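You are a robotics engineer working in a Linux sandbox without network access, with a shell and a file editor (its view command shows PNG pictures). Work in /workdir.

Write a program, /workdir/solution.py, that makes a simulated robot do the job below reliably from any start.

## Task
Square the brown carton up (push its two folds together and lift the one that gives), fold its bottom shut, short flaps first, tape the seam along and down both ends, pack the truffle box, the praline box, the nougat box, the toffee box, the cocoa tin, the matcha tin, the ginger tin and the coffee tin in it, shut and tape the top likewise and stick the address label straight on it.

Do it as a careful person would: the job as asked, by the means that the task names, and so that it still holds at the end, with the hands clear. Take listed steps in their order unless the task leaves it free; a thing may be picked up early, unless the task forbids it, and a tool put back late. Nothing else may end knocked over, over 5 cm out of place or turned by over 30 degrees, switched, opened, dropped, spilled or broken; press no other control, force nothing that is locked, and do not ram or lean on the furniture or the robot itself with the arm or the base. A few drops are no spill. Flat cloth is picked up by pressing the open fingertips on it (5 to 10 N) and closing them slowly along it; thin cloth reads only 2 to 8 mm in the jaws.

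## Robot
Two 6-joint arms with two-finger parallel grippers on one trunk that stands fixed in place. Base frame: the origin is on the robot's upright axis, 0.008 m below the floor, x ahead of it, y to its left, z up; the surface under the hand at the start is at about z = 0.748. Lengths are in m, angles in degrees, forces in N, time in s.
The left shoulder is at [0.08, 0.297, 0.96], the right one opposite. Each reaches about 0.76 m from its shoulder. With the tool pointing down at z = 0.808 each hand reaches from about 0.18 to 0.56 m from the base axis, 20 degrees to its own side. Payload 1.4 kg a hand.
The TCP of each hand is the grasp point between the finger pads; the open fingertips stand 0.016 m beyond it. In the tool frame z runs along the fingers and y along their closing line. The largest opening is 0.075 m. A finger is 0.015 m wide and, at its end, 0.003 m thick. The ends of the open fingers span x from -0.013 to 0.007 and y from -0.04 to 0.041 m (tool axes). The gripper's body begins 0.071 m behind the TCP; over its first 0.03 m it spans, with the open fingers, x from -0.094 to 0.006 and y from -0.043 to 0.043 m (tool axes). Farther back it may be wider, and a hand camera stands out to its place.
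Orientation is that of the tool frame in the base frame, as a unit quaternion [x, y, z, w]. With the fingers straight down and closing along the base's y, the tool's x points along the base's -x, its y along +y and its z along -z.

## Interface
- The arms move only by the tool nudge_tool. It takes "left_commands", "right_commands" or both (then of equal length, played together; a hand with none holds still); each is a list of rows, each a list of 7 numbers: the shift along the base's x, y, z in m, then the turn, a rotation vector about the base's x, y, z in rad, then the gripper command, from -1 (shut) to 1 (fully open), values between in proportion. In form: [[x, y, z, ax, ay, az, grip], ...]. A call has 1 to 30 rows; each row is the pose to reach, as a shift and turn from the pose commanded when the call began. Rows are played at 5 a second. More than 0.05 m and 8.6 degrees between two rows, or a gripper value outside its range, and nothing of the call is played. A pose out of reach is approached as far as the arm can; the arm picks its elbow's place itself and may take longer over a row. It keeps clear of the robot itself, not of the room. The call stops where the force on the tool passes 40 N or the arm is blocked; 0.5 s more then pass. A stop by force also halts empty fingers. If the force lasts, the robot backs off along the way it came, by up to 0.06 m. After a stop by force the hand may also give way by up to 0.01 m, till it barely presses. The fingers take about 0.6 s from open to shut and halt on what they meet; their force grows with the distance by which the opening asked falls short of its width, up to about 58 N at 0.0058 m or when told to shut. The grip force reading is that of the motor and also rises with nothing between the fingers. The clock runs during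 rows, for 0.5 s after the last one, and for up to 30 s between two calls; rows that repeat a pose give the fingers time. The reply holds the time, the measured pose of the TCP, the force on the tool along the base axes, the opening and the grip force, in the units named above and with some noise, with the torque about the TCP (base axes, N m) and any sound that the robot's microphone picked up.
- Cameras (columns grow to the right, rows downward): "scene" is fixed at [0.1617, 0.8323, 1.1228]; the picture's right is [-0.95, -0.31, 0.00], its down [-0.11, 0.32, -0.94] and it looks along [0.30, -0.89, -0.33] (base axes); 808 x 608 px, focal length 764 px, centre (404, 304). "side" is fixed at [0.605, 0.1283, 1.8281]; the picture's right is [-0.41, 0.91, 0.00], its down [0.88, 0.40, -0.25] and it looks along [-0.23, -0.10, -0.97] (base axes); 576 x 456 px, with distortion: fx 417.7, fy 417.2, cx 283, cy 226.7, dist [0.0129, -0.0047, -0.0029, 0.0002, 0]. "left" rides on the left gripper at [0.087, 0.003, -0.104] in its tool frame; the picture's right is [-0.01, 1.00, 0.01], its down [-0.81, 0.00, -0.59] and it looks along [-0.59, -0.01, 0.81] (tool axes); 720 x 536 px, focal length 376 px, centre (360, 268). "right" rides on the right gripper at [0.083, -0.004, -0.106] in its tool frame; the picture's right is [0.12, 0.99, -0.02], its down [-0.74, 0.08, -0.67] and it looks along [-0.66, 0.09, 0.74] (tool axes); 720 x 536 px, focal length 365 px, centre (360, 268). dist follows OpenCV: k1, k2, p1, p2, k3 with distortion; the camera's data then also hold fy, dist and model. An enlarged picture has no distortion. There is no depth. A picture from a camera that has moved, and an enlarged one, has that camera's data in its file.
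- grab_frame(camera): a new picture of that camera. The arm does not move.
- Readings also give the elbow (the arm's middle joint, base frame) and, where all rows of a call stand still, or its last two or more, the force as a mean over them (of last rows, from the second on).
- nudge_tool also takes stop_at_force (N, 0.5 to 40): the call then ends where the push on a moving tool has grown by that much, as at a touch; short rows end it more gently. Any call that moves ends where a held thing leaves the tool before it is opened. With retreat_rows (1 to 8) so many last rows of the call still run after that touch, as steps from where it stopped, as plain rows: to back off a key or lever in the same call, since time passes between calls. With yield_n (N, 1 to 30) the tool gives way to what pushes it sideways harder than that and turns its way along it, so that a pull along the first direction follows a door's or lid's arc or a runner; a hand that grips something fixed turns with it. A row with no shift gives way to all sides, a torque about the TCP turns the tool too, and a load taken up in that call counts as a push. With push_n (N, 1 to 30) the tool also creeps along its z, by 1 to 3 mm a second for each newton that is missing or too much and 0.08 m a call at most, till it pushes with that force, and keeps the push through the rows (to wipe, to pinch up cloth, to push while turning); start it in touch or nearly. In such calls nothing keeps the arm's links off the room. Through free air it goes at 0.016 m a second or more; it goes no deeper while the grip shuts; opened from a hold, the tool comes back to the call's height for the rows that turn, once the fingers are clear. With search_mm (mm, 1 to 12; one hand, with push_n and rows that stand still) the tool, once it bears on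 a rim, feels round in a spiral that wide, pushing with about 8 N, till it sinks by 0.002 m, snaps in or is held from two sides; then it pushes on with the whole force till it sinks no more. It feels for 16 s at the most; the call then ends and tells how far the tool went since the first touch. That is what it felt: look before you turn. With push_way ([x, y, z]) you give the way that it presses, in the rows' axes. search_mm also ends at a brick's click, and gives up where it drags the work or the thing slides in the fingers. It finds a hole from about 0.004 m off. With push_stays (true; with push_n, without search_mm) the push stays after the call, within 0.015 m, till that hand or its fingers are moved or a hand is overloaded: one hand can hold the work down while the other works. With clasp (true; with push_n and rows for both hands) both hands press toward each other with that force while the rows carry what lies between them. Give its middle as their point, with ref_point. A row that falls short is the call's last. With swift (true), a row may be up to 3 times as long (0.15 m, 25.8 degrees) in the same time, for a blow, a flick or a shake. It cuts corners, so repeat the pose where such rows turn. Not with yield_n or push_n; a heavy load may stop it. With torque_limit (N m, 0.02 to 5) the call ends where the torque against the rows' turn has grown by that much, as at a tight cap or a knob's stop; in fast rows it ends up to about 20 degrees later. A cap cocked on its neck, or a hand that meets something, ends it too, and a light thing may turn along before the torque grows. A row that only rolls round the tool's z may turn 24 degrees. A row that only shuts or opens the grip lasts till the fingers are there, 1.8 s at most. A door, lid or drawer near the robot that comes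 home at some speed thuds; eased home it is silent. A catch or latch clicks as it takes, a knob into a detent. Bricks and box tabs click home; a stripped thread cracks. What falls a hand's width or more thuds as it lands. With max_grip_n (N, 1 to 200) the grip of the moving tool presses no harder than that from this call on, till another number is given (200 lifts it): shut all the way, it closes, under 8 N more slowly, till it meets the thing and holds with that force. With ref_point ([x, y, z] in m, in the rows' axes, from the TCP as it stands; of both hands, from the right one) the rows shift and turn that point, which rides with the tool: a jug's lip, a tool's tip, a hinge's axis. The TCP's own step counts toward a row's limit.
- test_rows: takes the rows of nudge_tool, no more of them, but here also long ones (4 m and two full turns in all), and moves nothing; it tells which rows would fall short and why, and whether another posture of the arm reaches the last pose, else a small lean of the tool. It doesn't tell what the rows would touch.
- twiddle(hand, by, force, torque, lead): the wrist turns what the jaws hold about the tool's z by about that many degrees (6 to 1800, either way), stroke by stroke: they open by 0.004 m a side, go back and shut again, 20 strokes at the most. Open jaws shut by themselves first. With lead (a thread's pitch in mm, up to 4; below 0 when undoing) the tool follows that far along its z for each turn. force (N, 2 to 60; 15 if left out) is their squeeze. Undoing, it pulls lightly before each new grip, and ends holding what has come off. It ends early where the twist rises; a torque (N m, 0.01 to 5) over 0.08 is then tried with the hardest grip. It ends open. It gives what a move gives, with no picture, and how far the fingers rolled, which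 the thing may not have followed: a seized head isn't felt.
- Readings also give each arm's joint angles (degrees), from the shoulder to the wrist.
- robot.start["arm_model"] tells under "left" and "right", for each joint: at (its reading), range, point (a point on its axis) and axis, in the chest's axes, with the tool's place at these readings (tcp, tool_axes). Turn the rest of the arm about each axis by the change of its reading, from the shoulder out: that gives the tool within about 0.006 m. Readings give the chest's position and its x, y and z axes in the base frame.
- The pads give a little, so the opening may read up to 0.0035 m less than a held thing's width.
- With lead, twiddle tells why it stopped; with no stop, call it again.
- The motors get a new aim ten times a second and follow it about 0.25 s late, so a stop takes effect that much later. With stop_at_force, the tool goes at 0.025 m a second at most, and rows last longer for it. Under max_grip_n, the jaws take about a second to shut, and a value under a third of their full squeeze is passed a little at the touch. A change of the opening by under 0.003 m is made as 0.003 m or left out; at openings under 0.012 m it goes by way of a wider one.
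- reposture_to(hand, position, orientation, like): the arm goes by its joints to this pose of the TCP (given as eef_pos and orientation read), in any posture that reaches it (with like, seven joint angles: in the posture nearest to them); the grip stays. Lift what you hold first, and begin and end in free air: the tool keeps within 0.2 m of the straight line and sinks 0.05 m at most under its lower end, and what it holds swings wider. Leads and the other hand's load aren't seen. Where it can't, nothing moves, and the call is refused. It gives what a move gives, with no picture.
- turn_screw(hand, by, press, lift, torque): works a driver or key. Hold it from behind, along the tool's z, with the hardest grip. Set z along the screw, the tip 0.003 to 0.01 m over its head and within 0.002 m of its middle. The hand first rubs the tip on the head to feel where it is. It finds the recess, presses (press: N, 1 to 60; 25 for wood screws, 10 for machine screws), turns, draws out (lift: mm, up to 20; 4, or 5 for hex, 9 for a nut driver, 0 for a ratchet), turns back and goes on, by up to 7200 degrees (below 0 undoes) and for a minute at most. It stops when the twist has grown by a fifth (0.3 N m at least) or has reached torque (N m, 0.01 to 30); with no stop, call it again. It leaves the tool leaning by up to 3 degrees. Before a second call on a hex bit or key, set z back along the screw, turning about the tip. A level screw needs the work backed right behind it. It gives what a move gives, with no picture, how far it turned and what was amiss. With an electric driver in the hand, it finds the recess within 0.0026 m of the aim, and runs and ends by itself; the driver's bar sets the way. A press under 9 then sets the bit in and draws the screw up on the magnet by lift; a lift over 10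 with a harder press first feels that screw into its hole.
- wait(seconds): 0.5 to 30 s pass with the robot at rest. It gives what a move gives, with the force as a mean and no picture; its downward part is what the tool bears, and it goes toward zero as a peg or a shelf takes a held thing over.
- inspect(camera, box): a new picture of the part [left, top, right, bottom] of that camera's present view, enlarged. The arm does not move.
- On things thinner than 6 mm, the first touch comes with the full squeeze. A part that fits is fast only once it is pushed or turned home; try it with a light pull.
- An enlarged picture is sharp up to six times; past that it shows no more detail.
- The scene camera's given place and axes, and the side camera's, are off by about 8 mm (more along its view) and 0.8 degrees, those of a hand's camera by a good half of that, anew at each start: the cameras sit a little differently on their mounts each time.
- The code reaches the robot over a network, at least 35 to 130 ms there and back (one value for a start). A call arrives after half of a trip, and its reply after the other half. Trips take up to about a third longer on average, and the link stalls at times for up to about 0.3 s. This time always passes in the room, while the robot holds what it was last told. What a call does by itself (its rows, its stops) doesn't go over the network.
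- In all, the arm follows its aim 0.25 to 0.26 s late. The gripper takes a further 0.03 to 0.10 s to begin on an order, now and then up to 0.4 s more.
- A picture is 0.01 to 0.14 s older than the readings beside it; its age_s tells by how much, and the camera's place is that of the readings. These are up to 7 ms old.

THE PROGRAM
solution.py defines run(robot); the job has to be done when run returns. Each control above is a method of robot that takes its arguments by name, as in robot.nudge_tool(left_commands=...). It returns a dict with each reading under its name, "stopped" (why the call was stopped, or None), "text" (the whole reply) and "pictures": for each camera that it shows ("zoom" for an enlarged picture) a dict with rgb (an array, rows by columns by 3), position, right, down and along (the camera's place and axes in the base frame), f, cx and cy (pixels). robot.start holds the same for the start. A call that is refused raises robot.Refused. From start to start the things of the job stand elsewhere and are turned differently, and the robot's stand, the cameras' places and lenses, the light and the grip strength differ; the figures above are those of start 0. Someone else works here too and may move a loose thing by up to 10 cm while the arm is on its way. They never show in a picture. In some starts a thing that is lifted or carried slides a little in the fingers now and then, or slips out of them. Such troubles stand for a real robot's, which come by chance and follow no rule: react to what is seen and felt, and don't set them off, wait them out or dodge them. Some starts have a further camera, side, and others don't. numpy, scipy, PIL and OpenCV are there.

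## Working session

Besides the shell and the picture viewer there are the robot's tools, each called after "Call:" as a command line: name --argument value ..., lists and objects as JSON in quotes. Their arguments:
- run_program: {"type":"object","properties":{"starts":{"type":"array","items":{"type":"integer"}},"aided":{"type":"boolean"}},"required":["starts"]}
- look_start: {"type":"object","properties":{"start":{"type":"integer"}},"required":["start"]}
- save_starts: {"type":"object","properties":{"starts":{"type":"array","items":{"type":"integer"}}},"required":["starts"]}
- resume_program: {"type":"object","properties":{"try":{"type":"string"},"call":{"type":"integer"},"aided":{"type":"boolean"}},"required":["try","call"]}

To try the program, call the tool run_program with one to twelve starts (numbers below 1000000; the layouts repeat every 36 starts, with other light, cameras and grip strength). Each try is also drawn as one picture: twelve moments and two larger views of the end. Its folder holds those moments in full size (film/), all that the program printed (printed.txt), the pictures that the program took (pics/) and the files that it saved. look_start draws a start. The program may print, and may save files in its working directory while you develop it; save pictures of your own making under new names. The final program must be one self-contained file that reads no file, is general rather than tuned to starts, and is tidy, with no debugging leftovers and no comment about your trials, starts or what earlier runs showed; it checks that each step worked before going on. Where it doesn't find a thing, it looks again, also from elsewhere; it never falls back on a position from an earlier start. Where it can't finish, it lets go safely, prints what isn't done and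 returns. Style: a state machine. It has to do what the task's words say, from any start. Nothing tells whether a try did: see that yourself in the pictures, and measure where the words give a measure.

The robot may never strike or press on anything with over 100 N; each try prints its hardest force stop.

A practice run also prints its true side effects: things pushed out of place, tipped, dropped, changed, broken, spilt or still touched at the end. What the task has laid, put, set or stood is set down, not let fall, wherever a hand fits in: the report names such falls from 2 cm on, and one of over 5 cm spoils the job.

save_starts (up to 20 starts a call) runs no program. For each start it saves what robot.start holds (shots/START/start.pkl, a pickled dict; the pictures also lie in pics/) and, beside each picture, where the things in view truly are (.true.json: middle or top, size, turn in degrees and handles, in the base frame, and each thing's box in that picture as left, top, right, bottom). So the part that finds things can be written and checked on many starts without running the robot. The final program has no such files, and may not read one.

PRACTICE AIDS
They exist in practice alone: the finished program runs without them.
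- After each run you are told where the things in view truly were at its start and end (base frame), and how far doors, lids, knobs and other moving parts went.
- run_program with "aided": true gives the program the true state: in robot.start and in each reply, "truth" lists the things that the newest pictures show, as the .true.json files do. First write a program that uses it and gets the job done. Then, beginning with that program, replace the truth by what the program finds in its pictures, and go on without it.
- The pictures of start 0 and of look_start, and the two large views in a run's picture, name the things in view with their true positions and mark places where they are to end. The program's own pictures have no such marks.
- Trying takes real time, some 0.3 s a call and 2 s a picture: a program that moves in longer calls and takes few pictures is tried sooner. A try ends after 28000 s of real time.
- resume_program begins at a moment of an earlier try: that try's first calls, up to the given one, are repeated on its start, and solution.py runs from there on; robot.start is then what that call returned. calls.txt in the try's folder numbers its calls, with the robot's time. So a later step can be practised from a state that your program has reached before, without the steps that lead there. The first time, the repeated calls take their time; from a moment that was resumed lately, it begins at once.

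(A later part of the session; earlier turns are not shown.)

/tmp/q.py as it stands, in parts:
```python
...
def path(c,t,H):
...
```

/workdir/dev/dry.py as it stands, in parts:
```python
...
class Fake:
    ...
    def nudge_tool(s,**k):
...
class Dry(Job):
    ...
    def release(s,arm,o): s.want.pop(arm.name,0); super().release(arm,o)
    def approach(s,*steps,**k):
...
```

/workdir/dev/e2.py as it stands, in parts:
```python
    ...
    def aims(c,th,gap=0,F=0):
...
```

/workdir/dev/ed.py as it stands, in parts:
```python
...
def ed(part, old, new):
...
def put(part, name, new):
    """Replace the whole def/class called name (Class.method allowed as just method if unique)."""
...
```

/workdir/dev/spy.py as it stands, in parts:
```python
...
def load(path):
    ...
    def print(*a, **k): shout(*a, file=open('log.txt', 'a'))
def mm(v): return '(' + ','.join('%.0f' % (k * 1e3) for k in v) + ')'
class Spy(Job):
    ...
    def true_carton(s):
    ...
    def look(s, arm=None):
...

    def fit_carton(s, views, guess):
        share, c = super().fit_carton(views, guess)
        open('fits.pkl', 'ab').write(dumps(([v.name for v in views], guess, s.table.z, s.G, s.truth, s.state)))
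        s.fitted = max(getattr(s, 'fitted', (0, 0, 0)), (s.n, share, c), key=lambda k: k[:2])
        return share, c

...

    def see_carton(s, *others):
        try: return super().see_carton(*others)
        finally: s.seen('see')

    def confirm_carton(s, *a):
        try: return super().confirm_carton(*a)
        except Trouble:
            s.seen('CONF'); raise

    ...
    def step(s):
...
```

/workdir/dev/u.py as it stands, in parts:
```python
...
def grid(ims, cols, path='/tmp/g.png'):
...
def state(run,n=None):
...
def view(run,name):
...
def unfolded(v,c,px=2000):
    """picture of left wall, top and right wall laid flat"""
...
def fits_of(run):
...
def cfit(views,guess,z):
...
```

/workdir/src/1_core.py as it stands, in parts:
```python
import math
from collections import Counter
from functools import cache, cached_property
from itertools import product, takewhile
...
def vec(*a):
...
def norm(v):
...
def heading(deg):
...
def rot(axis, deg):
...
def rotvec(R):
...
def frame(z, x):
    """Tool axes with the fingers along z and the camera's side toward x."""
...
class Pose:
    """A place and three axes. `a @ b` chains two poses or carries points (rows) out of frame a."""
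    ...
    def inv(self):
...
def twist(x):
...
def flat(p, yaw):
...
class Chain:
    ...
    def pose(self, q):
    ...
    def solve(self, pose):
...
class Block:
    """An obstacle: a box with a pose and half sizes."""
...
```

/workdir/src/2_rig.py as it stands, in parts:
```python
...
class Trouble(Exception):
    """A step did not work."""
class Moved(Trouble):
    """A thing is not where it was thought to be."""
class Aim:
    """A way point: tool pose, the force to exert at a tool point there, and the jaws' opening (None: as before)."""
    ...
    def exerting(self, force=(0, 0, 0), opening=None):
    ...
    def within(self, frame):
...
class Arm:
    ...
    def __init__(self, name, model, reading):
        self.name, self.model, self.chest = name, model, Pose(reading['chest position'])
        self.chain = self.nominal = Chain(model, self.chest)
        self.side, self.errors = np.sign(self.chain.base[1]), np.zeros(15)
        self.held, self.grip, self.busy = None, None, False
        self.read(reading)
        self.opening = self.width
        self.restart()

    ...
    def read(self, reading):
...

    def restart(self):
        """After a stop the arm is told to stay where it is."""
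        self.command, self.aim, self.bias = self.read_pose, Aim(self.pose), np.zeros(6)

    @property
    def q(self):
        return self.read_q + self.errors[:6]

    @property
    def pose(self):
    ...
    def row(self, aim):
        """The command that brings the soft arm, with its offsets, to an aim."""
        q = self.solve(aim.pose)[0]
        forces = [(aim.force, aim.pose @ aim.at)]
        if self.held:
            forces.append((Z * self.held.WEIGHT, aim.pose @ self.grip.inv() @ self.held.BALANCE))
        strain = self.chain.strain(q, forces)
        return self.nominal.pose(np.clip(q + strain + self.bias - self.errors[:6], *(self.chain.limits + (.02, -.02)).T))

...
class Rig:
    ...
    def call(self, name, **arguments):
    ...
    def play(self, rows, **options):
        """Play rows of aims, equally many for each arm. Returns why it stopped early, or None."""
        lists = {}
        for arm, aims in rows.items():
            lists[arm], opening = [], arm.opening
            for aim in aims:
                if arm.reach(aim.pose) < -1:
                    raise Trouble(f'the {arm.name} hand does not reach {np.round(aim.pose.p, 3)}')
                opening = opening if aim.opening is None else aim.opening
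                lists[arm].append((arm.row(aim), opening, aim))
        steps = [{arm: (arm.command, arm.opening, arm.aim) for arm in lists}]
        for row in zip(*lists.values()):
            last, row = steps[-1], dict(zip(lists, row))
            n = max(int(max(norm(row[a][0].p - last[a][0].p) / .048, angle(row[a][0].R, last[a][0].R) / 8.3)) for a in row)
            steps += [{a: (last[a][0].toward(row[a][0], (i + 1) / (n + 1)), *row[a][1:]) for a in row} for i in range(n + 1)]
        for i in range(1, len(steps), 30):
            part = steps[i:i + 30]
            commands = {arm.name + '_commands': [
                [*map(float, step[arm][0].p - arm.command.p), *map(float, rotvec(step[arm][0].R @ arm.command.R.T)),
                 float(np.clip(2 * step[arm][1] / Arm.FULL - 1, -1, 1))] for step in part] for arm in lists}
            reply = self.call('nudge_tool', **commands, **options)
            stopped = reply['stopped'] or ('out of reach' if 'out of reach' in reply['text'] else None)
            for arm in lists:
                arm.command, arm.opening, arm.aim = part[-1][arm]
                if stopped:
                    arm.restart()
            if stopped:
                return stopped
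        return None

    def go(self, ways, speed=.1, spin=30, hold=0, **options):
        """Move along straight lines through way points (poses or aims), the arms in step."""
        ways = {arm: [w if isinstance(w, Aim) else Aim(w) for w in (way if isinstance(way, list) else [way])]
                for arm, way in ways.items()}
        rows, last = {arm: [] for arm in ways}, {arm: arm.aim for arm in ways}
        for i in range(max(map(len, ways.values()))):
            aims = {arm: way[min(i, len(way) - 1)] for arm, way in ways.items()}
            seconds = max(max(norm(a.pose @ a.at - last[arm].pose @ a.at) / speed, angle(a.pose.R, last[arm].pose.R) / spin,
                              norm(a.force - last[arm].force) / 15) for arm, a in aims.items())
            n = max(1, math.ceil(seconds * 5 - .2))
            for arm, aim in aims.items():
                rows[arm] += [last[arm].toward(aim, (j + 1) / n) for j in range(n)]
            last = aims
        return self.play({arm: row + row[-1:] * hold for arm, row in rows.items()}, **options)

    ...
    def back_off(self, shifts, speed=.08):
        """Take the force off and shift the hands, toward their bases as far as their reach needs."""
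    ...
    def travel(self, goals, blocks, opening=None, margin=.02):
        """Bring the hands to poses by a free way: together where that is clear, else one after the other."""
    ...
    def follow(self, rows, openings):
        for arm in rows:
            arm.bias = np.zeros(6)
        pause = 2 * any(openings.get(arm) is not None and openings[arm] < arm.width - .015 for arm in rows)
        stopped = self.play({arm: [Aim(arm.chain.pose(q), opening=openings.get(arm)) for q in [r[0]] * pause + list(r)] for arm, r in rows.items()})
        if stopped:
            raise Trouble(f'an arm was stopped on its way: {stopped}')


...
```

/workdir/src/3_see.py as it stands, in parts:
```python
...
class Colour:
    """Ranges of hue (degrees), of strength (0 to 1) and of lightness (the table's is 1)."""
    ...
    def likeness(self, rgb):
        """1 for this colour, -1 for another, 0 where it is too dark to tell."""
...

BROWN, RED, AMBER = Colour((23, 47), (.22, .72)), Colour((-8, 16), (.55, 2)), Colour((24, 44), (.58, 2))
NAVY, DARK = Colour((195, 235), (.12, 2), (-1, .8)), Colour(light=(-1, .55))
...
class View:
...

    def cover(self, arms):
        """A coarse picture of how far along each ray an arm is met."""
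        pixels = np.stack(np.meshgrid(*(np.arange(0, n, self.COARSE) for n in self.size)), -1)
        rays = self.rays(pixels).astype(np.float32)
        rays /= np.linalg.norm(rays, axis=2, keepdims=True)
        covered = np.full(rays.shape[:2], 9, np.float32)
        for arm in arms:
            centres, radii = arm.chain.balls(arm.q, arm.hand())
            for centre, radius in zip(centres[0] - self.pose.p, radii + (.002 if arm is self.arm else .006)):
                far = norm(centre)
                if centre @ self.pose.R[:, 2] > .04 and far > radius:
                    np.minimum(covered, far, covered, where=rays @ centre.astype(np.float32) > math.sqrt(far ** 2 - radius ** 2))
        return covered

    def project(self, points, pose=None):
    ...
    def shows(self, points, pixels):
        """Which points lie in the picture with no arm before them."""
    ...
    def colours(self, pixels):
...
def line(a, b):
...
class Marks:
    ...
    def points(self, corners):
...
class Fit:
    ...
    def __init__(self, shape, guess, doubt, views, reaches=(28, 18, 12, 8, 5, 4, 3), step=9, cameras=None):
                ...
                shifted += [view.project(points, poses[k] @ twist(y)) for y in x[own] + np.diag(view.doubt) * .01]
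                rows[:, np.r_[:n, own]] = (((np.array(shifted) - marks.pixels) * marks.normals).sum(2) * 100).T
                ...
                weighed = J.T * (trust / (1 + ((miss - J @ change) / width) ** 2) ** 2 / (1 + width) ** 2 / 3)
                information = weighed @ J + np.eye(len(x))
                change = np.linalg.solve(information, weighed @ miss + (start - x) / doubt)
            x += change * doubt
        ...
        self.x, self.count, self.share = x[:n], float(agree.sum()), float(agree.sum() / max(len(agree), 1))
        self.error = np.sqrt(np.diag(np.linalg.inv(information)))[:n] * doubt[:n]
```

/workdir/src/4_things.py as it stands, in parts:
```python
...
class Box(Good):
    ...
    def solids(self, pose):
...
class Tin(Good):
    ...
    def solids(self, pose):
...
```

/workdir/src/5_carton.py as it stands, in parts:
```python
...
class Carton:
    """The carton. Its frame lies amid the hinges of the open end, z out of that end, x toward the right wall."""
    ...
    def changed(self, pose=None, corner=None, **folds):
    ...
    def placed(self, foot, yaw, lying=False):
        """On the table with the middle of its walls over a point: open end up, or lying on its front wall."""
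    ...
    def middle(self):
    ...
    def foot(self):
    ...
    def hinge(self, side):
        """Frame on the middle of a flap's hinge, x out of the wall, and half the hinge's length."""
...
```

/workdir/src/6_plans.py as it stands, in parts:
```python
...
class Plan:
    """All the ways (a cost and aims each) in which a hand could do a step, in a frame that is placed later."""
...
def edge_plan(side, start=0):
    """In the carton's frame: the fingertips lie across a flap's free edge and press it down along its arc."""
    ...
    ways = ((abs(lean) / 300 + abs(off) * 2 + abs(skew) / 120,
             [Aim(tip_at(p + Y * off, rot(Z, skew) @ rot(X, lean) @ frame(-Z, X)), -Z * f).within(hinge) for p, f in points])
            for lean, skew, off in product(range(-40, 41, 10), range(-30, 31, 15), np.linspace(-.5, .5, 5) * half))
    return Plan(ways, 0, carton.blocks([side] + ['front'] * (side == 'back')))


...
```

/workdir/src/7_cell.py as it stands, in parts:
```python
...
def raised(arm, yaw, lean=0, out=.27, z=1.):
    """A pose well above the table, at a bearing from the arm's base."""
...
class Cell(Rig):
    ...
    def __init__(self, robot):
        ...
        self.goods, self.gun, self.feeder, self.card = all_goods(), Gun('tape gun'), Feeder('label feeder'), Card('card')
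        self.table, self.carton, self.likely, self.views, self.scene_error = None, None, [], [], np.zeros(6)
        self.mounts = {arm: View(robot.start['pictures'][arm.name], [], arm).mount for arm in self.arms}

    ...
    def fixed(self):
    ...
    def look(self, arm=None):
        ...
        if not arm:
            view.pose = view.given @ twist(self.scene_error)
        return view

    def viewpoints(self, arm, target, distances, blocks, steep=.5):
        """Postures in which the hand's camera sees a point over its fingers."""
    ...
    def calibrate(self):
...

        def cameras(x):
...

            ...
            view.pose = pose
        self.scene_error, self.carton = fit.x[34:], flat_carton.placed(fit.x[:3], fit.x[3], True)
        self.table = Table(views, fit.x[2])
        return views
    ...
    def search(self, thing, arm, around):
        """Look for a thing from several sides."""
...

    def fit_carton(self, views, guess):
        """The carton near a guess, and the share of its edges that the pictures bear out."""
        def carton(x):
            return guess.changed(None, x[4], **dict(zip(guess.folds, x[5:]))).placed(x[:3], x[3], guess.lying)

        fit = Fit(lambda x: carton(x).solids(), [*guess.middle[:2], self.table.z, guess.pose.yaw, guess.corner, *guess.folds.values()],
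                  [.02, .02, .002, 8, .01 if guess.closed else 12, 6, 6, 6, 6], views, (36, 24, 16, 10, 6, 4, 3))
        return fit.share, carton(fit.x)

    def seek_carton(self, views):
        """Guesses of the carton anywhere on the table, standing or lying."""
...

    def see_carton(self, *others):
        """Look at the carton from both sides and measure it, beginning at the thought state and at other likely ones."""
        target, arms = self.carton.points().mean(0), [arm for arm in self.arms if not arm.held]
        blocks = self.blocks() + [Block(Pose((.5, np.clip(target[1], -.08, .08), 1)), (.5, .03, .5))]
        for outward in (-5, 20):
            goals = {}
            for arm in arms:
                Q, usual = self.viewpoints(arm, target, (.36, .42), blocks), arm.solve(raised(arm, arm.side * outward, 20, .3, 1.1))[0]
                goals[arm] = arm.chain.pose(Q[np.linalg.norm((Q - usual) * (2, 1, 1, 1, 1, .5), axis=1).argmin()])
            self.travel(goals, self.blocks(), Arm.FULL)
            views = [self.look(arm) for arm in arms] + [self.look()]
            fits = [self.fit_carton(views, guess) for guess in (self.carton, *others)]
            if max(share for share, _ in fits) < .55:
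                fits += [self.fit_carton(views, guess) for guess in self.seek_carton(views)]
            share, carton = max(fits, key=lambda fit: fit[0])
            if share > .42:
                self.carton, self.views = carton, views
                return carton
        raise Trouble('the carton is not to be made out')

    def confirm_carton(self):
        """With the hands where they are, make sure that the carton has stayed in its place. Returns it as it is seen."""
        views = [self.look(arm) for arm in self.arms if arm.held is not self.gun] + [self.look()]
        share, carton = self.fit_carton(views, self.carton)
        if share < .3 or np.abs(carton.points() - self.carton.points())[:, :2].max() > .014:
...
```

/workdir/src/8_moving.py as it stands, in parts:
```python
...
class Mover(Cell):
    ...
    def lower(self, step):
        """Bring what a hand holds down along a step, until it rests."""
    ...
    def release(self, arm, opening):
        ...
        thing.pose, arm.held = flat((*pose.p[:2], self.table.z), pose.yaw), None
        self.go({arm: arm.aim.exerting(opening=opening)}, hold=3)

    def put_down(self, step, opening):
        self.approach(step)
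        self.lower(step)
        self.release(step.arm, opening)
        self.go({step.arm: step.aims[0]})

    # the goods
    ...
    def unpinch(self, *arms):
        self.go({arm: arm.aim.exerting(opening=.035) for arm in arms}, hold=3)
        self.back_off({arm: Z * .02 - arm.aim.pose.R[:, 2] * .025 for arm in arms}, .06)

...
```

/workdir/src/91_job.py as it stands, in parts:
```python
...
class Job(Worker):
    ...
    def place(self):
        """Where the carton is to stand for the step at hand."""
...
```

View /tmp/g.png

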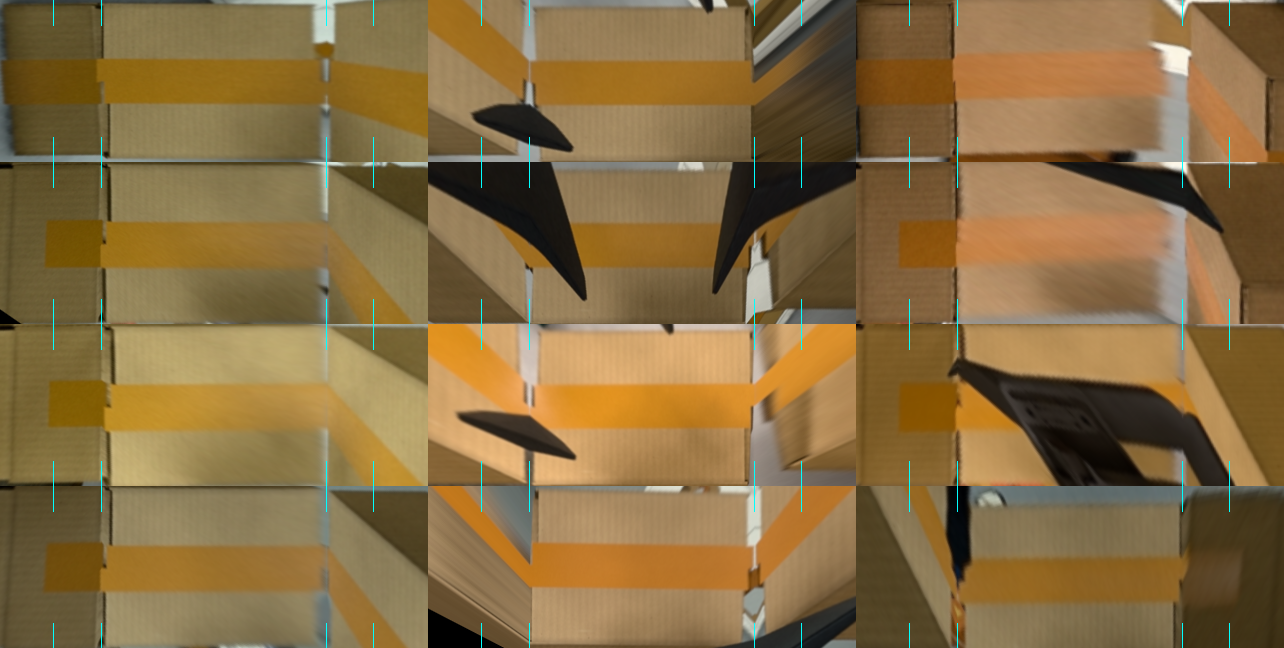

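```bash
cd /workdir/dev; ./q <<'E'
from u import *
best=[]
for run in ('073_0','073_2','073_7','073_10','073_15'):
    job=state(run); C=job.card.pose@Pose(R=rot(Y,-60))
    P=C@np.array([(x,y,0) for x in np.linspace(0,.3,5) for y in np.linspace(-.21,.21,5)])
    for f in glob.glob('/workdir/runs/%s_start%s/v/*.pkl'%tuple(run.split('_'))):
        n=os.path.basename(f)[:-4]
        if int(n[:-1])>46: continue
        v=view(run,n); px=v.project(P)
        if v.shows(P,px).mean()>.9: best.append((cv2.contourArea(px[[0,4,24,20]].astype(np.float32)),run,n,C))
best.sort(key=lambda k:-k[0]); _,run,n,C=best[0]; v=view(run,n); print(best[0][:3])
y,x=np.meshgrid(np.linspace(.21,-.21,840),np.linspace(.3,0,600))
uv=v.project(C@np.column_stack([x.ravel(),y.ravel(),0*x.ravel()])).reshape(*x.shape,2).astype(np.float32)
cv2.imwrite('/tmp/g.png',cv2.remap(v.rgb[:,:,::-1],uv,None,cv2.INTER_CUBIC))
E
ls /workdir/runs/00[1-3]*/pics | grep -i zoom | head
```

```text
(49793.527913803235, '073_7', '19s')ls: cannot access '/workdir/runs/00[1-3]*/pics': No such file or directory
```

View /tmp/g.png

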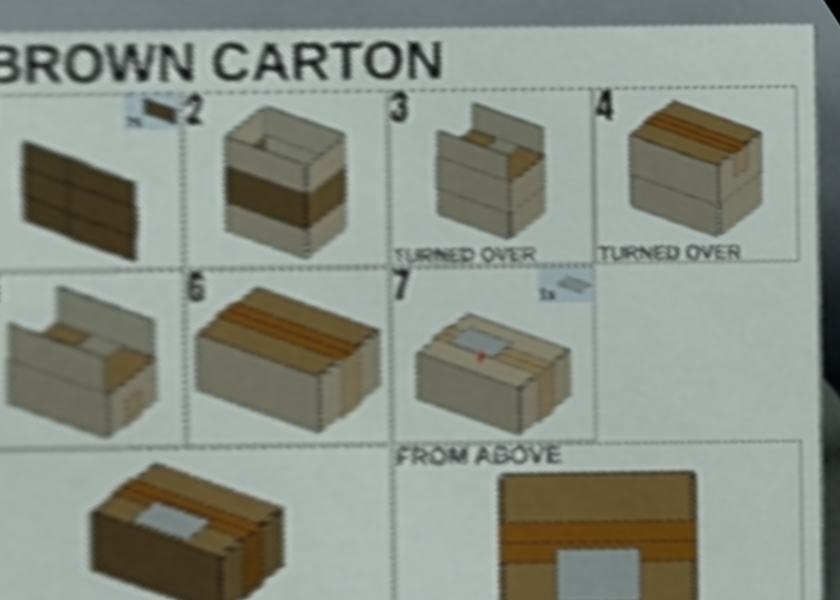

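```bash
cd /workdir/runs; python3 - <<'E'
import glob,re
for f in sorted(glob.glob('0[67]*/trace.txt')):
    s=''
    for l in open(f):
        w=l.split()[2]
        k={'roll_tape.press_roller':'p','cut_tape.press_roller':'c','roll_tape.float_roller':'f','cut_tape.float_roller':'g','tape.roll_tape':'\n  '+l.split()[0]+' '}.get(w,'')
        h=''.join(x[0].upper() for x in re.findall(r'rip|snap',l.partition('!!')[2]))
        s+=k+h if k else '['+w+h+']' if h else ''
    if s: print(f[:11],re.sub('f+','-',s))
E
```

```text
064_start1/ 
  #284 [roll_tape.rollR][roll_tape.rollR][roll_tape.rollR][roll_tape.rollR][roll_tape.rollR][roll_tape.rollRR][roll_tape.rollRR][roll_tape.rollR][roll_tape.rollR][roll_tape.rollR][roll_tape.rollR][lower.travelS]
065_start1/ 
  #286 [roll_tape.roller_toR][roll_tape.roller_toR][roll_tape.roller_toR][roll_tape.roller_toR][roll_tape.roller_toSR][roll_tape.roller_toR][round_corner.roller_toR][roll_tape.roller_toR][roll_tape.roller_toR][roll_tape.roller_toR][cut_tape.roller_toR][cut_tape.roller_toR]
066_start1/ 
  #283 -ppRppR-pRpRpRpRRpRp-pRpRpRppcccccSggg
070_start1/ 
  #748 -pRpSRpRpR-pRpRpRpRRpRpR-pRpRpRpSRpRcccSggg
073_start0/ 
  #366 -pppRpR-pRpRpRpRRpRpR-pRpRpRppccSggg
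  #857 -pRpSRpRpR-pRpRpRRpRRpRpR-pRpRpRpSRpRcccSgg
073_start10 
  #336 -p
073_start15 
  #277 -pppRpR-pRpRpRRpRRpRpR-pRpRpRppcccSggggg
073_start2/ 
  #284 -pppRpR-pRpRpRpRRpRp-pRpRpRppcccSggg
073_start7/ 
  #301 -ppRpRpR-pRpRpRRpRpRpR-pRpRpRppccSggg
```

```bash
cd /workdir/dev; ./q <<'E'
from u import *
ims=[]
for run,a in (('073_0',460),('073_2',436),('073_7',430),('073_0',955)):
    names,guess,z,G,T,_=[f for f in fits_of(run) if int(f[0][0][:-1])>a or f is 0][0] if a<900 else fits_of(run)[-1]
    V=[view(run,n) for n in names]; fit=cfit(V,guess,z); c=guess.changed(None,fit.x[4]).placed(fit.x[:3],fit.x[3])
    ims+=[unfolded(v,c,950) for v in V]; print(names)
grid(ims,3)
E
```

```text
['470l', '471r', '472s']
['447l', '448r', '449s']
['439l', '440r', '441s']
['953l', '954r', '955s']<stdin>:4: SyntaxWarning: "is" with 'int' literal. Did you mean "=="?
```

View /tmp/g.png

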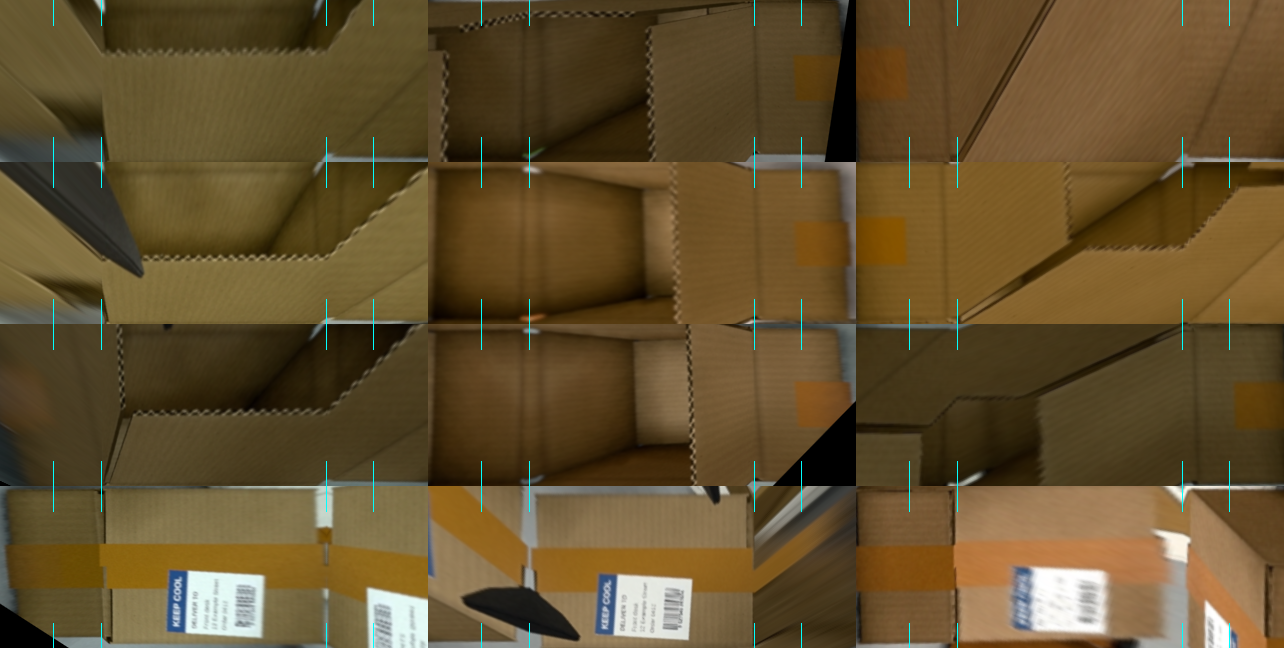

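```bash
cd /workdir/dev; ./q <<'E'
from u import *
for run in ('073_0','073_2','073_7'):
    job=state(run)
    for names,guess,z,G,T,st in fits_of(run):
        if st!='pack' or len(names)<3: continue
        V=[view(run,n) for n in names]
        if V[0].pose.p[2]-z>.4 or norm((V[0].pose.p-guess.middle)[:2])>.14: continue
        job.truth=T; job.carton=guess; m,yaw,*_=job.true_carton(); C=flat((*m[:2],0),yaw).inv()
        age=int(names[0][:-1])-min(T[k]['n'] for k in ('brown carton','brown carton back wall'))
        s='%s %s age%d thought%s'%(run,names[0],age,mm((C@guess.middle)[:2]))
        f=cfit(V,guess,z); s+=' all'+mm((C@f.x[:3])[:2])
        f=cfit(V[:1],guess,z); s+=' left'+mm((C@f.x[:3])[:2])
        f=cfit(V[2:],guess,z); s+=' scene'+mm((C@f.x[:3])[:2])
        print(s)
E
```

```text
073_0 483l age-2 thought(3,0) all(2,-3) left(3,1) scene(-6,-7)
073_0 506l age10 thought(2,-4) all(0,-4) left(-1,-0) scene(-7,-8)
073_0 531l age-2 thought(1,4) all(1,-3) left(4,-4) scene(-1,-5)
073_0 555l age11 thought(2,-4) all(-1,-3) left(-5,-1) scene(-1,-6)
073_0 579l age-2 thought(-7,3) all(0,-4) left(-3,-1) scene(-7,-8)
073_0 602l age-2 thought(-0,-5) all(1,-2) left(-2,-0) scene(-7,-8)
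073_0 621l age-2 thought(1,2) all(-6,-2) left(-7,1) scene(-7,-7)
073_0 640l age-2 thought(-6,1) all(1,-4) left(1,-4) scene(-7,-7)
073_0 661l age-2 thought(1,-4) all(-2,-4) left(-4,-3) scene(-1,-6)
073_2 458l age-2 thought(3,1) all(-4,-0) left(2,2) scene(-11,-4)
073_2 483l age-2 thought(-4,-0) all(-5,0) left(0,2) scene(-11,-4)
073_2 508l age13 thought(-3,6) all(-7,-1) left(-6,-1) scene(-11,-4)
073_2 534l age-2 thought(-7,-1) all(-6,-0) left(-7,0) scene(-11,-4)
073_2 556l age3 thought(-9,5) all(-5,-0) left(0,2) scene(-11,-5)
073_2 573l age-2 thought(-5,3) all(-8,-1) left(-9,-1) scene(-11,-5)
073_2 593l age-2 thought(-8,3) all(-2,-2) left(-1,-3) scene(-11,-5)
073_2 616l age-2 thought(-2,-2) all(-6,-0) left(-4,-1) scene(-10,-5)
073_7 451l age3 thought(0,-1) all(3,0) left(1,1) scene(12,2)
073_7 474l age-2 thought(3,0) all(10,3) left(2,1) scene(13,2)
073_7 498l age3 thought(11,3) all(15,3) left(19,0) scene(15,3)
073_7 524l age-2 thought(-9,1) all(10,3) left(-4,2) scene(10,3)
073_7 551l age-2 thought(3,1) all(8,2) left(-3,2) scene(13,3)
073_7 574l age10 thought(-14,12) all(2,1) left(1,1) scene(6,4)
073_7 599l age-2 thought(1,-0) all(10,3) left(2,2) scene(13,2)
073_7 633l age-2 thought(4,1) all(11,4) left(2,2) scene(13,3)
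```

```bash
cd /workdir/dev; cat ed.py | head -30; ./q <<'E'
from ed import *
ed(3,"""        self.error = np.sqrt(np.diag(np.linalg.inv(information)))[:n] * doubt[:n]
""","""        self.solids = shape(self.x)
        self.cameras = {view: pose @ twist(slip) for view, pose, slip in zip(views, cameras(self.x), x[n:].reshape(-1, 6))}

    def overlap(self, colour):
        \"\"\"1 if the shape has this colour all over and nothing right beside it has, else less by the share that differs.\"\"\"
        wrong, area = 0, 0
        for view, pose in self.cameras.items():
            pixels = view.lattice()[::2, ::2]
            rays = view.rays(pixels, pose)
            far = np.min([solid.met(pose.p, rays) for solid in self.solids], 0) * np.linalg.norm(rays, axis=2)
            seen, inside, alike = view.covered[::2, ::2] > np.minimum(far, 2), np.isfinite(far), colour.likeness(view.colours(pixels))
            beside = (cv2.dilate(inside.astype(np.uint8), np.ones((7, 7))) > 0) & ~inside
            wrong, area = wrong + (seen & (inside & (alike < -.5) | beside & (alike > .6))).sum(), area + (seen & inside).sum()
        return (area - wrong) / (area + 5)
""")
ed(3,"""        pixels = np.stack(np.meshgrid(*(np.arange(0, n, self.COARSE) for n in self.size)), -1)
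        rays = self.rays(pixels).astype(np.float32)
""","""        rays = self.rays(self.lattice()).astype(np.float32)
""")
ed(3,"""    def cover(self, arms):""","""    def lattice(self):
        return np.stack(np.meshgrid(*(np.arange(0, n, self.COARSE) for n in self.size)), -1)

    def cover(self, arms):""")
ed(3,"""                information = weighed @ J + np.eye(len(x))
                change = np.linalg.solve(information, weighed @ miss + (start - x) / doubt)""","""                change = np.linalg.solve(weighed @ J + np.eye(len(x)), weighed @ miss + (start - x) / doubt)""")
E
grep -n "\.error\b" ../src/*.py
cat > t12.py <<'E'
from u import *
rng=np.random.default_rng(0); out=[]
TAPED=Colour((20,52),(.2,2))
for s in (0,2,4,7,10,15):
    run='073_%d'%s; seen=set()
    for names,guess,z,G,T,st in fits_of(run):
        if names[0] in seen: continue
        seen.add(names[0])
        if len(seen)%2 and s in (0,2,7): continue
        V=[view(run,n) for n in names]; f=cfit(V,guess,z)
        mk=lambda f: guess.changed(None,f.x[4]).placed(f.x[:3],f.x[3],guess.lying)
        out.append((run,names[0],st,0,f.share,f.overlap(BROWN),f.overlap(TAPED)))
        g=guess.placed(guess.foot+heading(rng.uniform(0,360))*rng.uniform(.04,.1),guess.pose.yaw+rng.uniform(-25,25),guess.lying)
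        w=cfit(V,g,z); d=np.abs(mk(w).points()-mk(f).points()).max()
        out.append((run,names[0],st,d+1e-6,w.share,w.overlap(BROWN),w.overlap(TAPED)))
pickle.dump(out,open('/tmp/o.pkl','wb'))
im=np.full((420,860,3),255,np.uint8)
for k in (0,1):
    for t in np.arange(0,1.01,.1): cv2.line(im,(int(10+430*k+t*400),10),(int(10+430*k+t*400),410),(220,220,220)); cv2.line(im,(10+430*k,int(10+t*400)),(410+430*k,int(10+t*400)),(220,220,220))
    for o in out:
        if 0<o[3]<.008: continue
        cv2.circle(im,(int(10+430*k+o[4]*400),int(410-max(o[5+k],0)*400)),2,(0,160,0) if o[3]==0 else (255,0,0) if o[3]<.02 else (0,0,255),-1)
cv2.imwrite('/tmp/g.png',im)
E
time python3 t12.py
```

```text
"""ed(file, old, new): exact single replacement in src."""
import glob
def ed(part, old, new):
    f,=glob.glob('/workdir/src/%s_*.py'%part) if not str(part).endswith('.py') else ['/workdir/dev/'+part]
    s=open(f).read(); assert s.count(old)==1,(f,s.count(old),old[:70]); open(f,'w').write(s.replace(old,new))
def put(part, name, new):
    """Replace the whole def/class called name (Class.method allowed as just method if unique)."""
    import ast
    f,=glob.glob('/workdir/src/%s_*.py'%part) if not str(part).endswith('.py') else ['/workdir/dev/'+part]
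    s=open(f).read(); tree=ast.parse(s); scope=tree
    if '.' in name:
        c,name=name.split('.'); scope,=[n for n in tree.body if getattr(n,'name',0)==c]
    cands=[n for top in scope.body for n in [top]+(top.body if isinstance(top,ast.ClassDef) else []) if getattr(n,'name',0)==name]
    assert len(cands)==1,(name,len(cands)); n=cands[0]; L=s.split('\n'); a=min([n.lineno]+[d.lineno for d in n.decorator_list])-1
    new=new.strip('\n'); L[a:n.end_lineno+(0 if new else 1+(n.col_offset==0))]=new.split('\n') if new else []
    open(f,'w').write('\n'.join(L))
real	0m50.993s
user	0m50.553s
sys	0m0.213s
```

View /tmp/g.png

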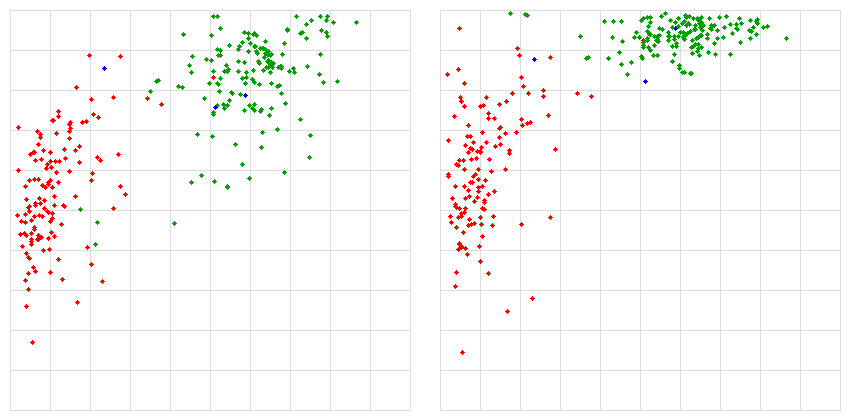

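```bash
cd /workdir/dev; sed -i 's/^TAPED=.*/TAPED=Colour((18,54),(.22,2)); BROWN.hue,BROWN.strength=(20,52),(.22,2)/' t12.py; python3 t12.py; ./q <<'E'
import pickle
for o in pickle.load(open('/tmp/o.pkl','rb')):
    if o[3]==0 and o[5]+.4*o[4]<1.09 or o[3]>.008 and o[5]+.4*o[4]>.98: print(*o[:3],*('%.2f'%k for k in o[3:]))
E
```

```text
073_2 235l fold 0.01 0.56 0.93 0.93
073_2 447l set_up 0.00 0.41 0.89 0.89
073_2 534l pack 0.00 0.48 0.89 0.89
073_2 573l pack 0.00 0.43 0.88 0.88
073_2 616l pack 0.00 0.47 0.86 0.86
073_2 630l pack 0.00 0.36 0.89 0.89
073_2 630l pack 0.01 0.37 0.89 0.89
073_2 639l pack 0.00 0.37 0.89 0.89
073_4 159l stand 0.00 0.24 0.99 0.99
073_7 114l stand 0.05 0.24 0.90 0.90
073_10 93l square 0.04 0.36 0.90 0.90
```

```bash
cd /workdir; cat > solution.py <<'E'
import numpy as np
def run(robot):
    def show(tag,r):
        print(tag,r.get('time'),r.get('left_eef_pos'),r.get('left_mean force',r['left_ft_force']),[l for l in r['text'].split('\n') if not l.startswith(('left','right','chest','time'))])
    r=robot.nudge_tool(left_commands=[[.01*i,0,-.03*i,0,0,0,-1] for i in range(1,7)]); show('a',r)
    r=robot.nudge_tool(left_commands=[[0,0,-.01*min(i,4),0,0,0,-1] for i in range(1,8)]); show('b',r)
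    for z in (.7423,.7323):
        try:
            r=robot.reposture_to(hand='left',position=[.3628,.251,z],orientation=[0,1,0,0]); show('rep',r)
        except robot.Refused as e: print(e)
        r=robot.nudge_tool(left_commands=[[0,0,0,0,0,0,-1]]*4); show('c',r)
    r=robot.nudge_tool(left_commands=[[0,0,.02*min(i,5),0,0,0,-1] for i in range(1,8)]); show('up .1',r)
E
```

```text
(no output)
```

Call:
run_program --starts '[0]' --aided true

```text
start 0: the program ran to its end; ended at 10 s after 7 calls; force stops 0; side effects: none; picture: runs/075_start0/film.png
truly, at the start (base frame, m): brown carton middle [0.387, 0.045, 0.749], turned -89.0 degrees; truffle box middle [0.423, 0.257, 0.766], turned -152.0 degrees; brown carton inside top [0.343, 0.044, 0.831], turned -89.0 degrees; praline box middle [0.328, 0.382, 0.766], turned 79.0 degrees; nougat box middle [0.602, 0.26, 0.766], turned 83.0 degrees; toffee box middle [0.51, 0.197, 0.766], turned -107.0 degrees; cocoa tin middle [0.322, 0.272, 0.766], turned 84.0 degrees; matcha tin middle [0.476, 0.336, 0.766], turned -6.0 degrees; ginger tin middle [0.392, 0.38, 0.766], turned 173.0 degrees; coffee tin middle [0.311, 0.206, 0.766], turned 79.0 degrees; address label middle [0.366, -0.559, 0.823], turned -68.0 degrees; brown carton back bottom flap middle [0.3, -0.117, 0.759], turned to 0.0 degrees (shut 90.0, open 0.0); brown carton front bottom flap middle [0.296, 0.043, 0.749], turned to 0.0 degrees (shut 90.0, open 0.0); brown carton left bottom flap middle [0.299, 0.078, 0.756], turned to 0.0 degrees (shut 90.0, open 0.0); brown carton back wall middle [0.391, -0.115, 0.759], turned to 178.0 degrees (shut 90.0, open 0.0); brown carton left wall middle [0.387, 0.08, 0.756], turned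 to 2.0 degrees (shut 90.0, open 0.0)
truly, at the end (base frame, m): brown carton middle [0.387, 0.045, 0.749], turned -89.0 degrees; truffle box middle [0.424, 0.257, 0.766], turned -152.0 degrees; brown carton inside top [0.343, 0.044, 0.831], turned -89.0 degrees; praline box middle [0.328, 0.382, 0.766], turned 79.0 degrees; nougat box middle [0.602, 0.26, 0.766], turned 83.0 degrees; toffee box middle [0.51, 0.197, 0.766], turned -107.0 degrees; cocoa tin middle [0.322, 0.272, 0.766], turned 84.0 degrees; matcha tin middle [0.476, 0.336, 0.766], turned -6.0 degrees; ginger tin middle [0.392, 0.38, 0.766], turned 173.0 degrees; coffee tin middle [0.311, 0.206, 0.766], turned 79.0 degrees; address label middle [0.366, -0.559, 0.823], turned -68.0 degrees; brown carton left wall middle [0.387, 0.08, 0.756], turned to 2.0 degrees (shut 90.0, open 0.0); brown carton left bottom flap middle [0.299, 0.078, 0.756], turned to 0.0 degrees (shut 90.0, open 0.0); brown carton left top flap middle [0.474, 0.082, 0.756], turned to 0.0 degrees (shut 90.0, open 0.0); brown carton back bottom flap middle [0.3, -0.117, 0.759], turned to 0.0 degrees (shut 90.0, open 0.0); brown carton front bottom flap middle [0.296, 0.043, 0.749], turned to 0.0 degrees (shut 90.0, open 0.0)
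truly, parts that move: brown carton back bottom flap turns from 90 (shut) to 0 (open) degrees: 0 at the start, 0 to 0 on the way, 0 at the end; brown carton front bottom flap turns from 90 (shut) to 0 (open) degrees: 0 at the start, 0 to 0 on the way, 0 at the end; brown carton left bottom flap turns from 90 (shut) to 0 (open) degrees: 0 at the start, 0 to 0 on the way, 0 at the end; brown carton back wall turns from 90 (shut) to 0 (open) degrees: 178 at the start, 178 to 178 on the way, 178 at the end; brown carton left wall turns from 90 (shut) to 0 (open) degrees: 2 at the start, 2 to 2 on the way, 2 at the end; brown carton left top flap turns from 90 (shut) to 0 (open) degrees: 0 at the start, 0 to 0 on the way, 0 at the end
a 1.8 [0.3625, 0.251, 0.7864] [-2.5, -0.8, 0.7] []
b 3.8 [0.3625, 0.25, 0.763] [-3.55, 0.09, 13.63] []
rep 4.7 [0.3626, 0.2501, 0.7629] [-3.9, -0.4, 15.6] []
c 6.1 [0.3626, 0.25, 0.7629] [-3.71, 0.09, 15.17] []
rep 6.9 [0.3627, 0.2501, 0.7627] [-5.3, 1.4, 21.2] []
c 8.3 [0.3626, 0.2501, 0.7627] [-5.03, 0.7, 21.14] []
up .1 10.3 [0.3601, 0.2505, 0.8297] [-0.31, 0.53, -1.61] []
```

```bash
cd /workdir/dev; head -22 ../src/1_core.py; ./q <<'E'
from ed import *
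ed(1,"import math\n","import math\nimport re\n")
ed(2,"        self.held, self.grip, self.busy = None, None, False\n","        self.held, self.grip, self.busy, self.adrift = None, None, False, False\n")
put(2,'Arm.restart','''
    def restart(self):
        """After a stop the arm is told to stay where it is."""
        self.command, self.aim = self.read_pose, Aim(self.pose)
        self.relax()

    def relax(self):
        self.bias, self.shift = np.zeros(6), np.zeros(3)
''')
ed(2,"        q = self.solve(aim.pose)[0]\n        forces","        q = self.solve(aim.pose + self.shift)[0]\n        forces")
put(2,'Arm.correct','''
    def correct(self):
        """Add to the joints' commands what they fell short by."""
        change = self.solve(self.aim.pose)[0] - self.q
        self.bias = (self.bias + change) / max(np.abs((self.bias + change) / self.MOST).max(), 1)

    def urge(self, shift):
        """Shift the commands from now on, without changing the aims."""
        self.shift = (self.shift + shift) / max(norm(self.shift + shift) / .04, 1)
''')
s=open('/workdir/src/2_rig.py').read()
a=s.index("        for i in range(1, len(steps), 30):"); b=s.index("    def go(self")
s=s[:a]+'''        return self.send(steps[1:], options)

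    def send(self, steps, options):
        """Send rows of (command, opening, aim). Card that springs away from open jaws stops a call, but is no reason to end."""
        while steps:
            part, arms = steps[:30], list(steps[0])
            for arm in arms:
                self.anchor(arm)
            commands = {arm.name + '_commands': [
                [*map(float, step[arm][0].p - arm.command.p), *map(float, rotvec(step[arm][0].R @ arm.command.R.T)),
                 float(np.clip(2 * step[arm][1] / Arm.FULL - 1, -1, 1))] for step in part] for arm in arms}
            reply = self.call('nudge_tool', **commands, **options)
            stopped = reply['stopped'] or ('out of reach' if 'out of reach' in reply['text'] else None)
            loss = re.search(r'row (\\d+) \\((left|right) hand\\): the held thing left', stopped or '')
            part = part[:max(int(loss[1]), 1)] if loss else part
            for arm in arms:
                (arm.command, arm.opening, arm.aim), arm.adrift = part[-1][arm], arm.adrift or bool(stopped)
            if stopped and not (loss and getattr(self, loss[2]).opening > .005):
                for arm in arms:
                    arm.restart()
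                return stopped
            steps = steps[len(part):]
        return None

    def anchor(self, arm):
        """After a stop, tell the arm its pose outright, so that the next rows start from a known one."""
        if arm.adrift:
            pose = arm.row(arm.aim)
            with suppress(Trouble):
                reply = self.call('reposture_to', hand=arm.name, position=pose.p.tolist(),
                                  orientation=Rotation.from_matrix(pose.R).as_quat().tolist())
                arm.command, arm.adrift = (arm.read_pose, True) if reply['stopped'] else (pose, False)

'''+s[b:]
s=s.replace("            arm.bias = np.zeros(6)\n","            arm.relax()\n")
open('/workdir/src/2_rig.py','w').write(s)
ed(1,"from functools","from contextlib import suppress\nfrom functools")
ed(3,"Colour((23, 47), (.22, .72))","Colour((20, 52), (.22, 2))")
# cell
ed(7,"self.scene_error = None, None, [], [], np.zeros(6)","self.scene_error = None, None, [], [], Pose()")
ed(7,"view.given @ twist(self.scene_error)","view.given @ self.scene_error")
ed(7,"self.scene_error, self.carton = fit.x[34:], ","self.scene_error, self.carton = twist(fit.x[34:]), ")
put(7,'fit_carton','''
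    def fit_carton(self, views, guess):
        """How well the pictures bear out a carton near a guess (over 1 where they do), that carton and the cameras' places."""
        def carton(x):
            return guess.changed(None, x[4], **dict(zip(guess.folds, x[5:]))).placed(x[:3], x[3], guess.lying)

        fit = Fit(lambda x: carton(x).solids(), [*guess.middle[:2], self.table.z, guess.pose.yaw, guess.corner, *guess.folds.values()],
                  [.02, .02, .002, 8, .01 if guess.closed else 12, 6, 6, 6, 6], views, (36, 24, 16, 10, 6, 4, 3))
        return fit.overlap(BROWN) + .4 * fit.share, carton(fit.x), fit.cameras
''')
put(7,'see_carton','''
    def see_carton(self, *others):
        """Look at the carton from both sides and measure it, beginning at the thought state and at other likely ones."""
        target, arms = self.carton.points().mean(0), [arm for arm in self.arms if not arm.held]
        blocks = self.blocks() + [Block(Pose((.5, np.clip(target[1], -.08, .08), 1)), (.5, .03, .5))]
        for outward, enough in ((-5, 1.04), (20, 1)):
            goals = {}
            for arm in arms:
                Q, usual = self.viewpoints(arm, target, (.36, .42), blocks), arm.solve(raised(arm, arm.side * outward, 20, .3, 1.1))[0]
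                goals[arm] = arm.chain.pose(Q[np.linalg.norm((Q - usual) * (2, 1, 1, 1, 1, .5), axis=1).argmin()])
            self.travel(goals, self.blocks(), Arm.FULL)
            *_, scene = views = [self.look(arm) for arm in arms] + [self.look()]
            scene.doubt = scene.doubt * (1 + len(arms))
            fits = [self.fit_carton(views, guess) for guess in (self.carton, *others)]
            if max(fit[0] for fit in fits) < 1.13:
                fits += [self.fit_carton(views, guess) for guess in self.seek_carton(views)]
                fits.append(self.fit_carton(views, max(fits, key=lambda fit: fit[0])[1]))
            quality, carton, cameras = max(fits, key=lambda fit: fit[0])
            if quality > enough:
                self.carton, self.views, self.scene_error = carton, views, scene.given.inv() @ cameras[scene]
                scene.pose = cameras[scene]
                return carton
        raise Trouble('the carton is not to be made out')
''')
put(7,'confirm_carton','''
    def confirm_carton(self, within=.014):
        """With the hands where they are, make sure that the carton has stayed in its place. Returns it as it is seen."""
        quality, carton, _ = self.fit_carton([self.look(arm) for arm in self.arms if arm.held is not self.gun] + [self.look()], self.carton)
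        if quality < .97 or np.abs(carton.points() - self.carton.points())[:, :2].max() > within:
            raise Moved('the carton has shifted')
        return carton.placed(vec(*carton.foot[:2], self.table.z), carton.pose.yaw, carton.lying)
''')
# moving
ed(8,"""        self.go({arm: arm.aim.exerting(opening=opening)}, hold=3)

    def put_down(self, step, opening):
        self.approach(step)
        self.lower(step)
        self.release(step.arm, opening)
        self.go({step.arm: step.aims[0]})
""","""        self.go({arm: arm.aim.exerting(opening=opening)}, hold=3)

    def put_down(self, step, opening):
        self.approach(step)
        self.lower(step)
        self.release(step.arm, opening)
        self.back_off({step.arm: Z * .07})
""")
ed(8,"self.back_off({arm: Z * .02 - arm.aim.pose.R[:, 2] * .025 for arm in arms}, .06)","self.back_off({arm: Z * .03 - arm.aim.pose.R[:, 2] * .03 for arm in arms}, .06)")
# plans
ed(6,"""rot(Z, skew) @ rot(X, lean) @ frame(-Z, X)), -Z * f).within(hinge) for p, f in points])
            for lean, skew, off in product(range(-40, 41, 10), range(-30, 31, 15), np.linspace(-.5, .5, 5) * half))
    return Plan(ways, 0, carton.blocks([side] + ['front'] * (side == 'back')))""","""rot(Z, skew) @ rot(X, lean) @ frame(-Z, turn * X)), -Z * f).within(hinge) for p, f in points])
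            for turn, lean, skew, off in product((1, -1)[:1 + (side in SIDES)], range(-40, 41, 10), range(-30, 31, 15), np.linspace(-.5, .5, 5) * half))
    return Plan(ways, 0, carton.blocks([side]))""")
E
./q <<'E'
from u import *
job=state('073_0',354); 
for closed in (False,True):
  for x,y in ((.43,-.125),(.475,-.125),(.40,-.14),(.45,-.09)):
    c=Carton(closed=closed).placed(vec(x,y,job.table.z),-47); s=''
    for side in SIDES:
        for arm in job.arms:
            st=edge_plan(side).best(arm,c.pose,job.fixed())
            if st.merit>0: R=c.hinge(side)[0].R.T@st.aims[0].pose.R; s+=' %s %s %.2f x%s z%s |'%(side,arm.name[0],st.merit,R[:2,0].round(1),R[1,2].round(1))
    print(closed,x,y,s)
E
```

```text
import math
from collections import Counter
from functools import cache, cached_property
from itertools import product, takewhile

import numpy as np
import cv2
from scipy.spatial.transform import Rotation

X, Y, Z = np.eye(3)


# ---------------------------------------------------------------- geometry

def vec(*a):
    return np.array(a, float)


def norm(v):
    return float(np.linalg.norm(v))


False 0.43 -0.125  front l 0.81 x[ 1. -0.] z0.5 | front r 0.77 x[1.  0.3] z0.6 | back l 0.88 x[-1.  0.] z-0.6 | back r 0.32 x[-0.9 -0.5] z-0.6 |
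False 0.475 -0.125  front l 0.81 x[ 1. -0.] z0.5 | front r 0.77 x[1.  0.3] z0.6 | back l 0.83 x[-1.  0.] z-0.6 | back r 0.18 x[-0.9 -0.5] z-0.6 |
False 0.4 -0.14  front l 0.81 x[ 1. -0.] z0.5 | front r 0.77 x[1.  0.3] z0.6 | back l 0.88 x[-1.  0.] z-0.6 | back r 0.55 x[-1.  -0.3] z-0.6 |
False 0.45 -0.09  front l 0.85 x[-1.  0.] z0.5 | front r 0.77 x[1.  0.3] z0.6 | back l 0.88 x[-1.  0.] z-0.6 |
True 0.43 -0.125  front l 0.90 x[-1.  0.] z0.5 | front r 0.97 x[ 1. -0.] z0.2 | back l 0.90 x[-1.  0.] z-0.5 | back r 0.77 x[-1.  -0.3] z-0.6 |
True 0.475 -0.125  front l 0.85 x[-1.  0.] z0.5 | front r 0.94 x[ 1. -0.] z0.3 | back l 0.88 x[-1.  0.] z-0.6 | back r 0.56 x[-0.9 -0.5] z-0.4 |
True 0.4 -0.14  front l 0.90 x[-1.  0.] z0.5 | front r 0.97 x[ 1. -0.] z0.2 | back l 0.90 x[-1.  0.] z-0.5 | back r 0.80 x[-1.  -0.3] z-0.5 |
True 0.45 -0.09  front l 0.90 x[-1.  0.] z0.5 | front r 0.91 x[ 1. -0.] z0.3 | back l 0.90 x[-1.  0.] z-0.5 | back r 0.53 x[-0.9 -0.5] z-0.4 |
```

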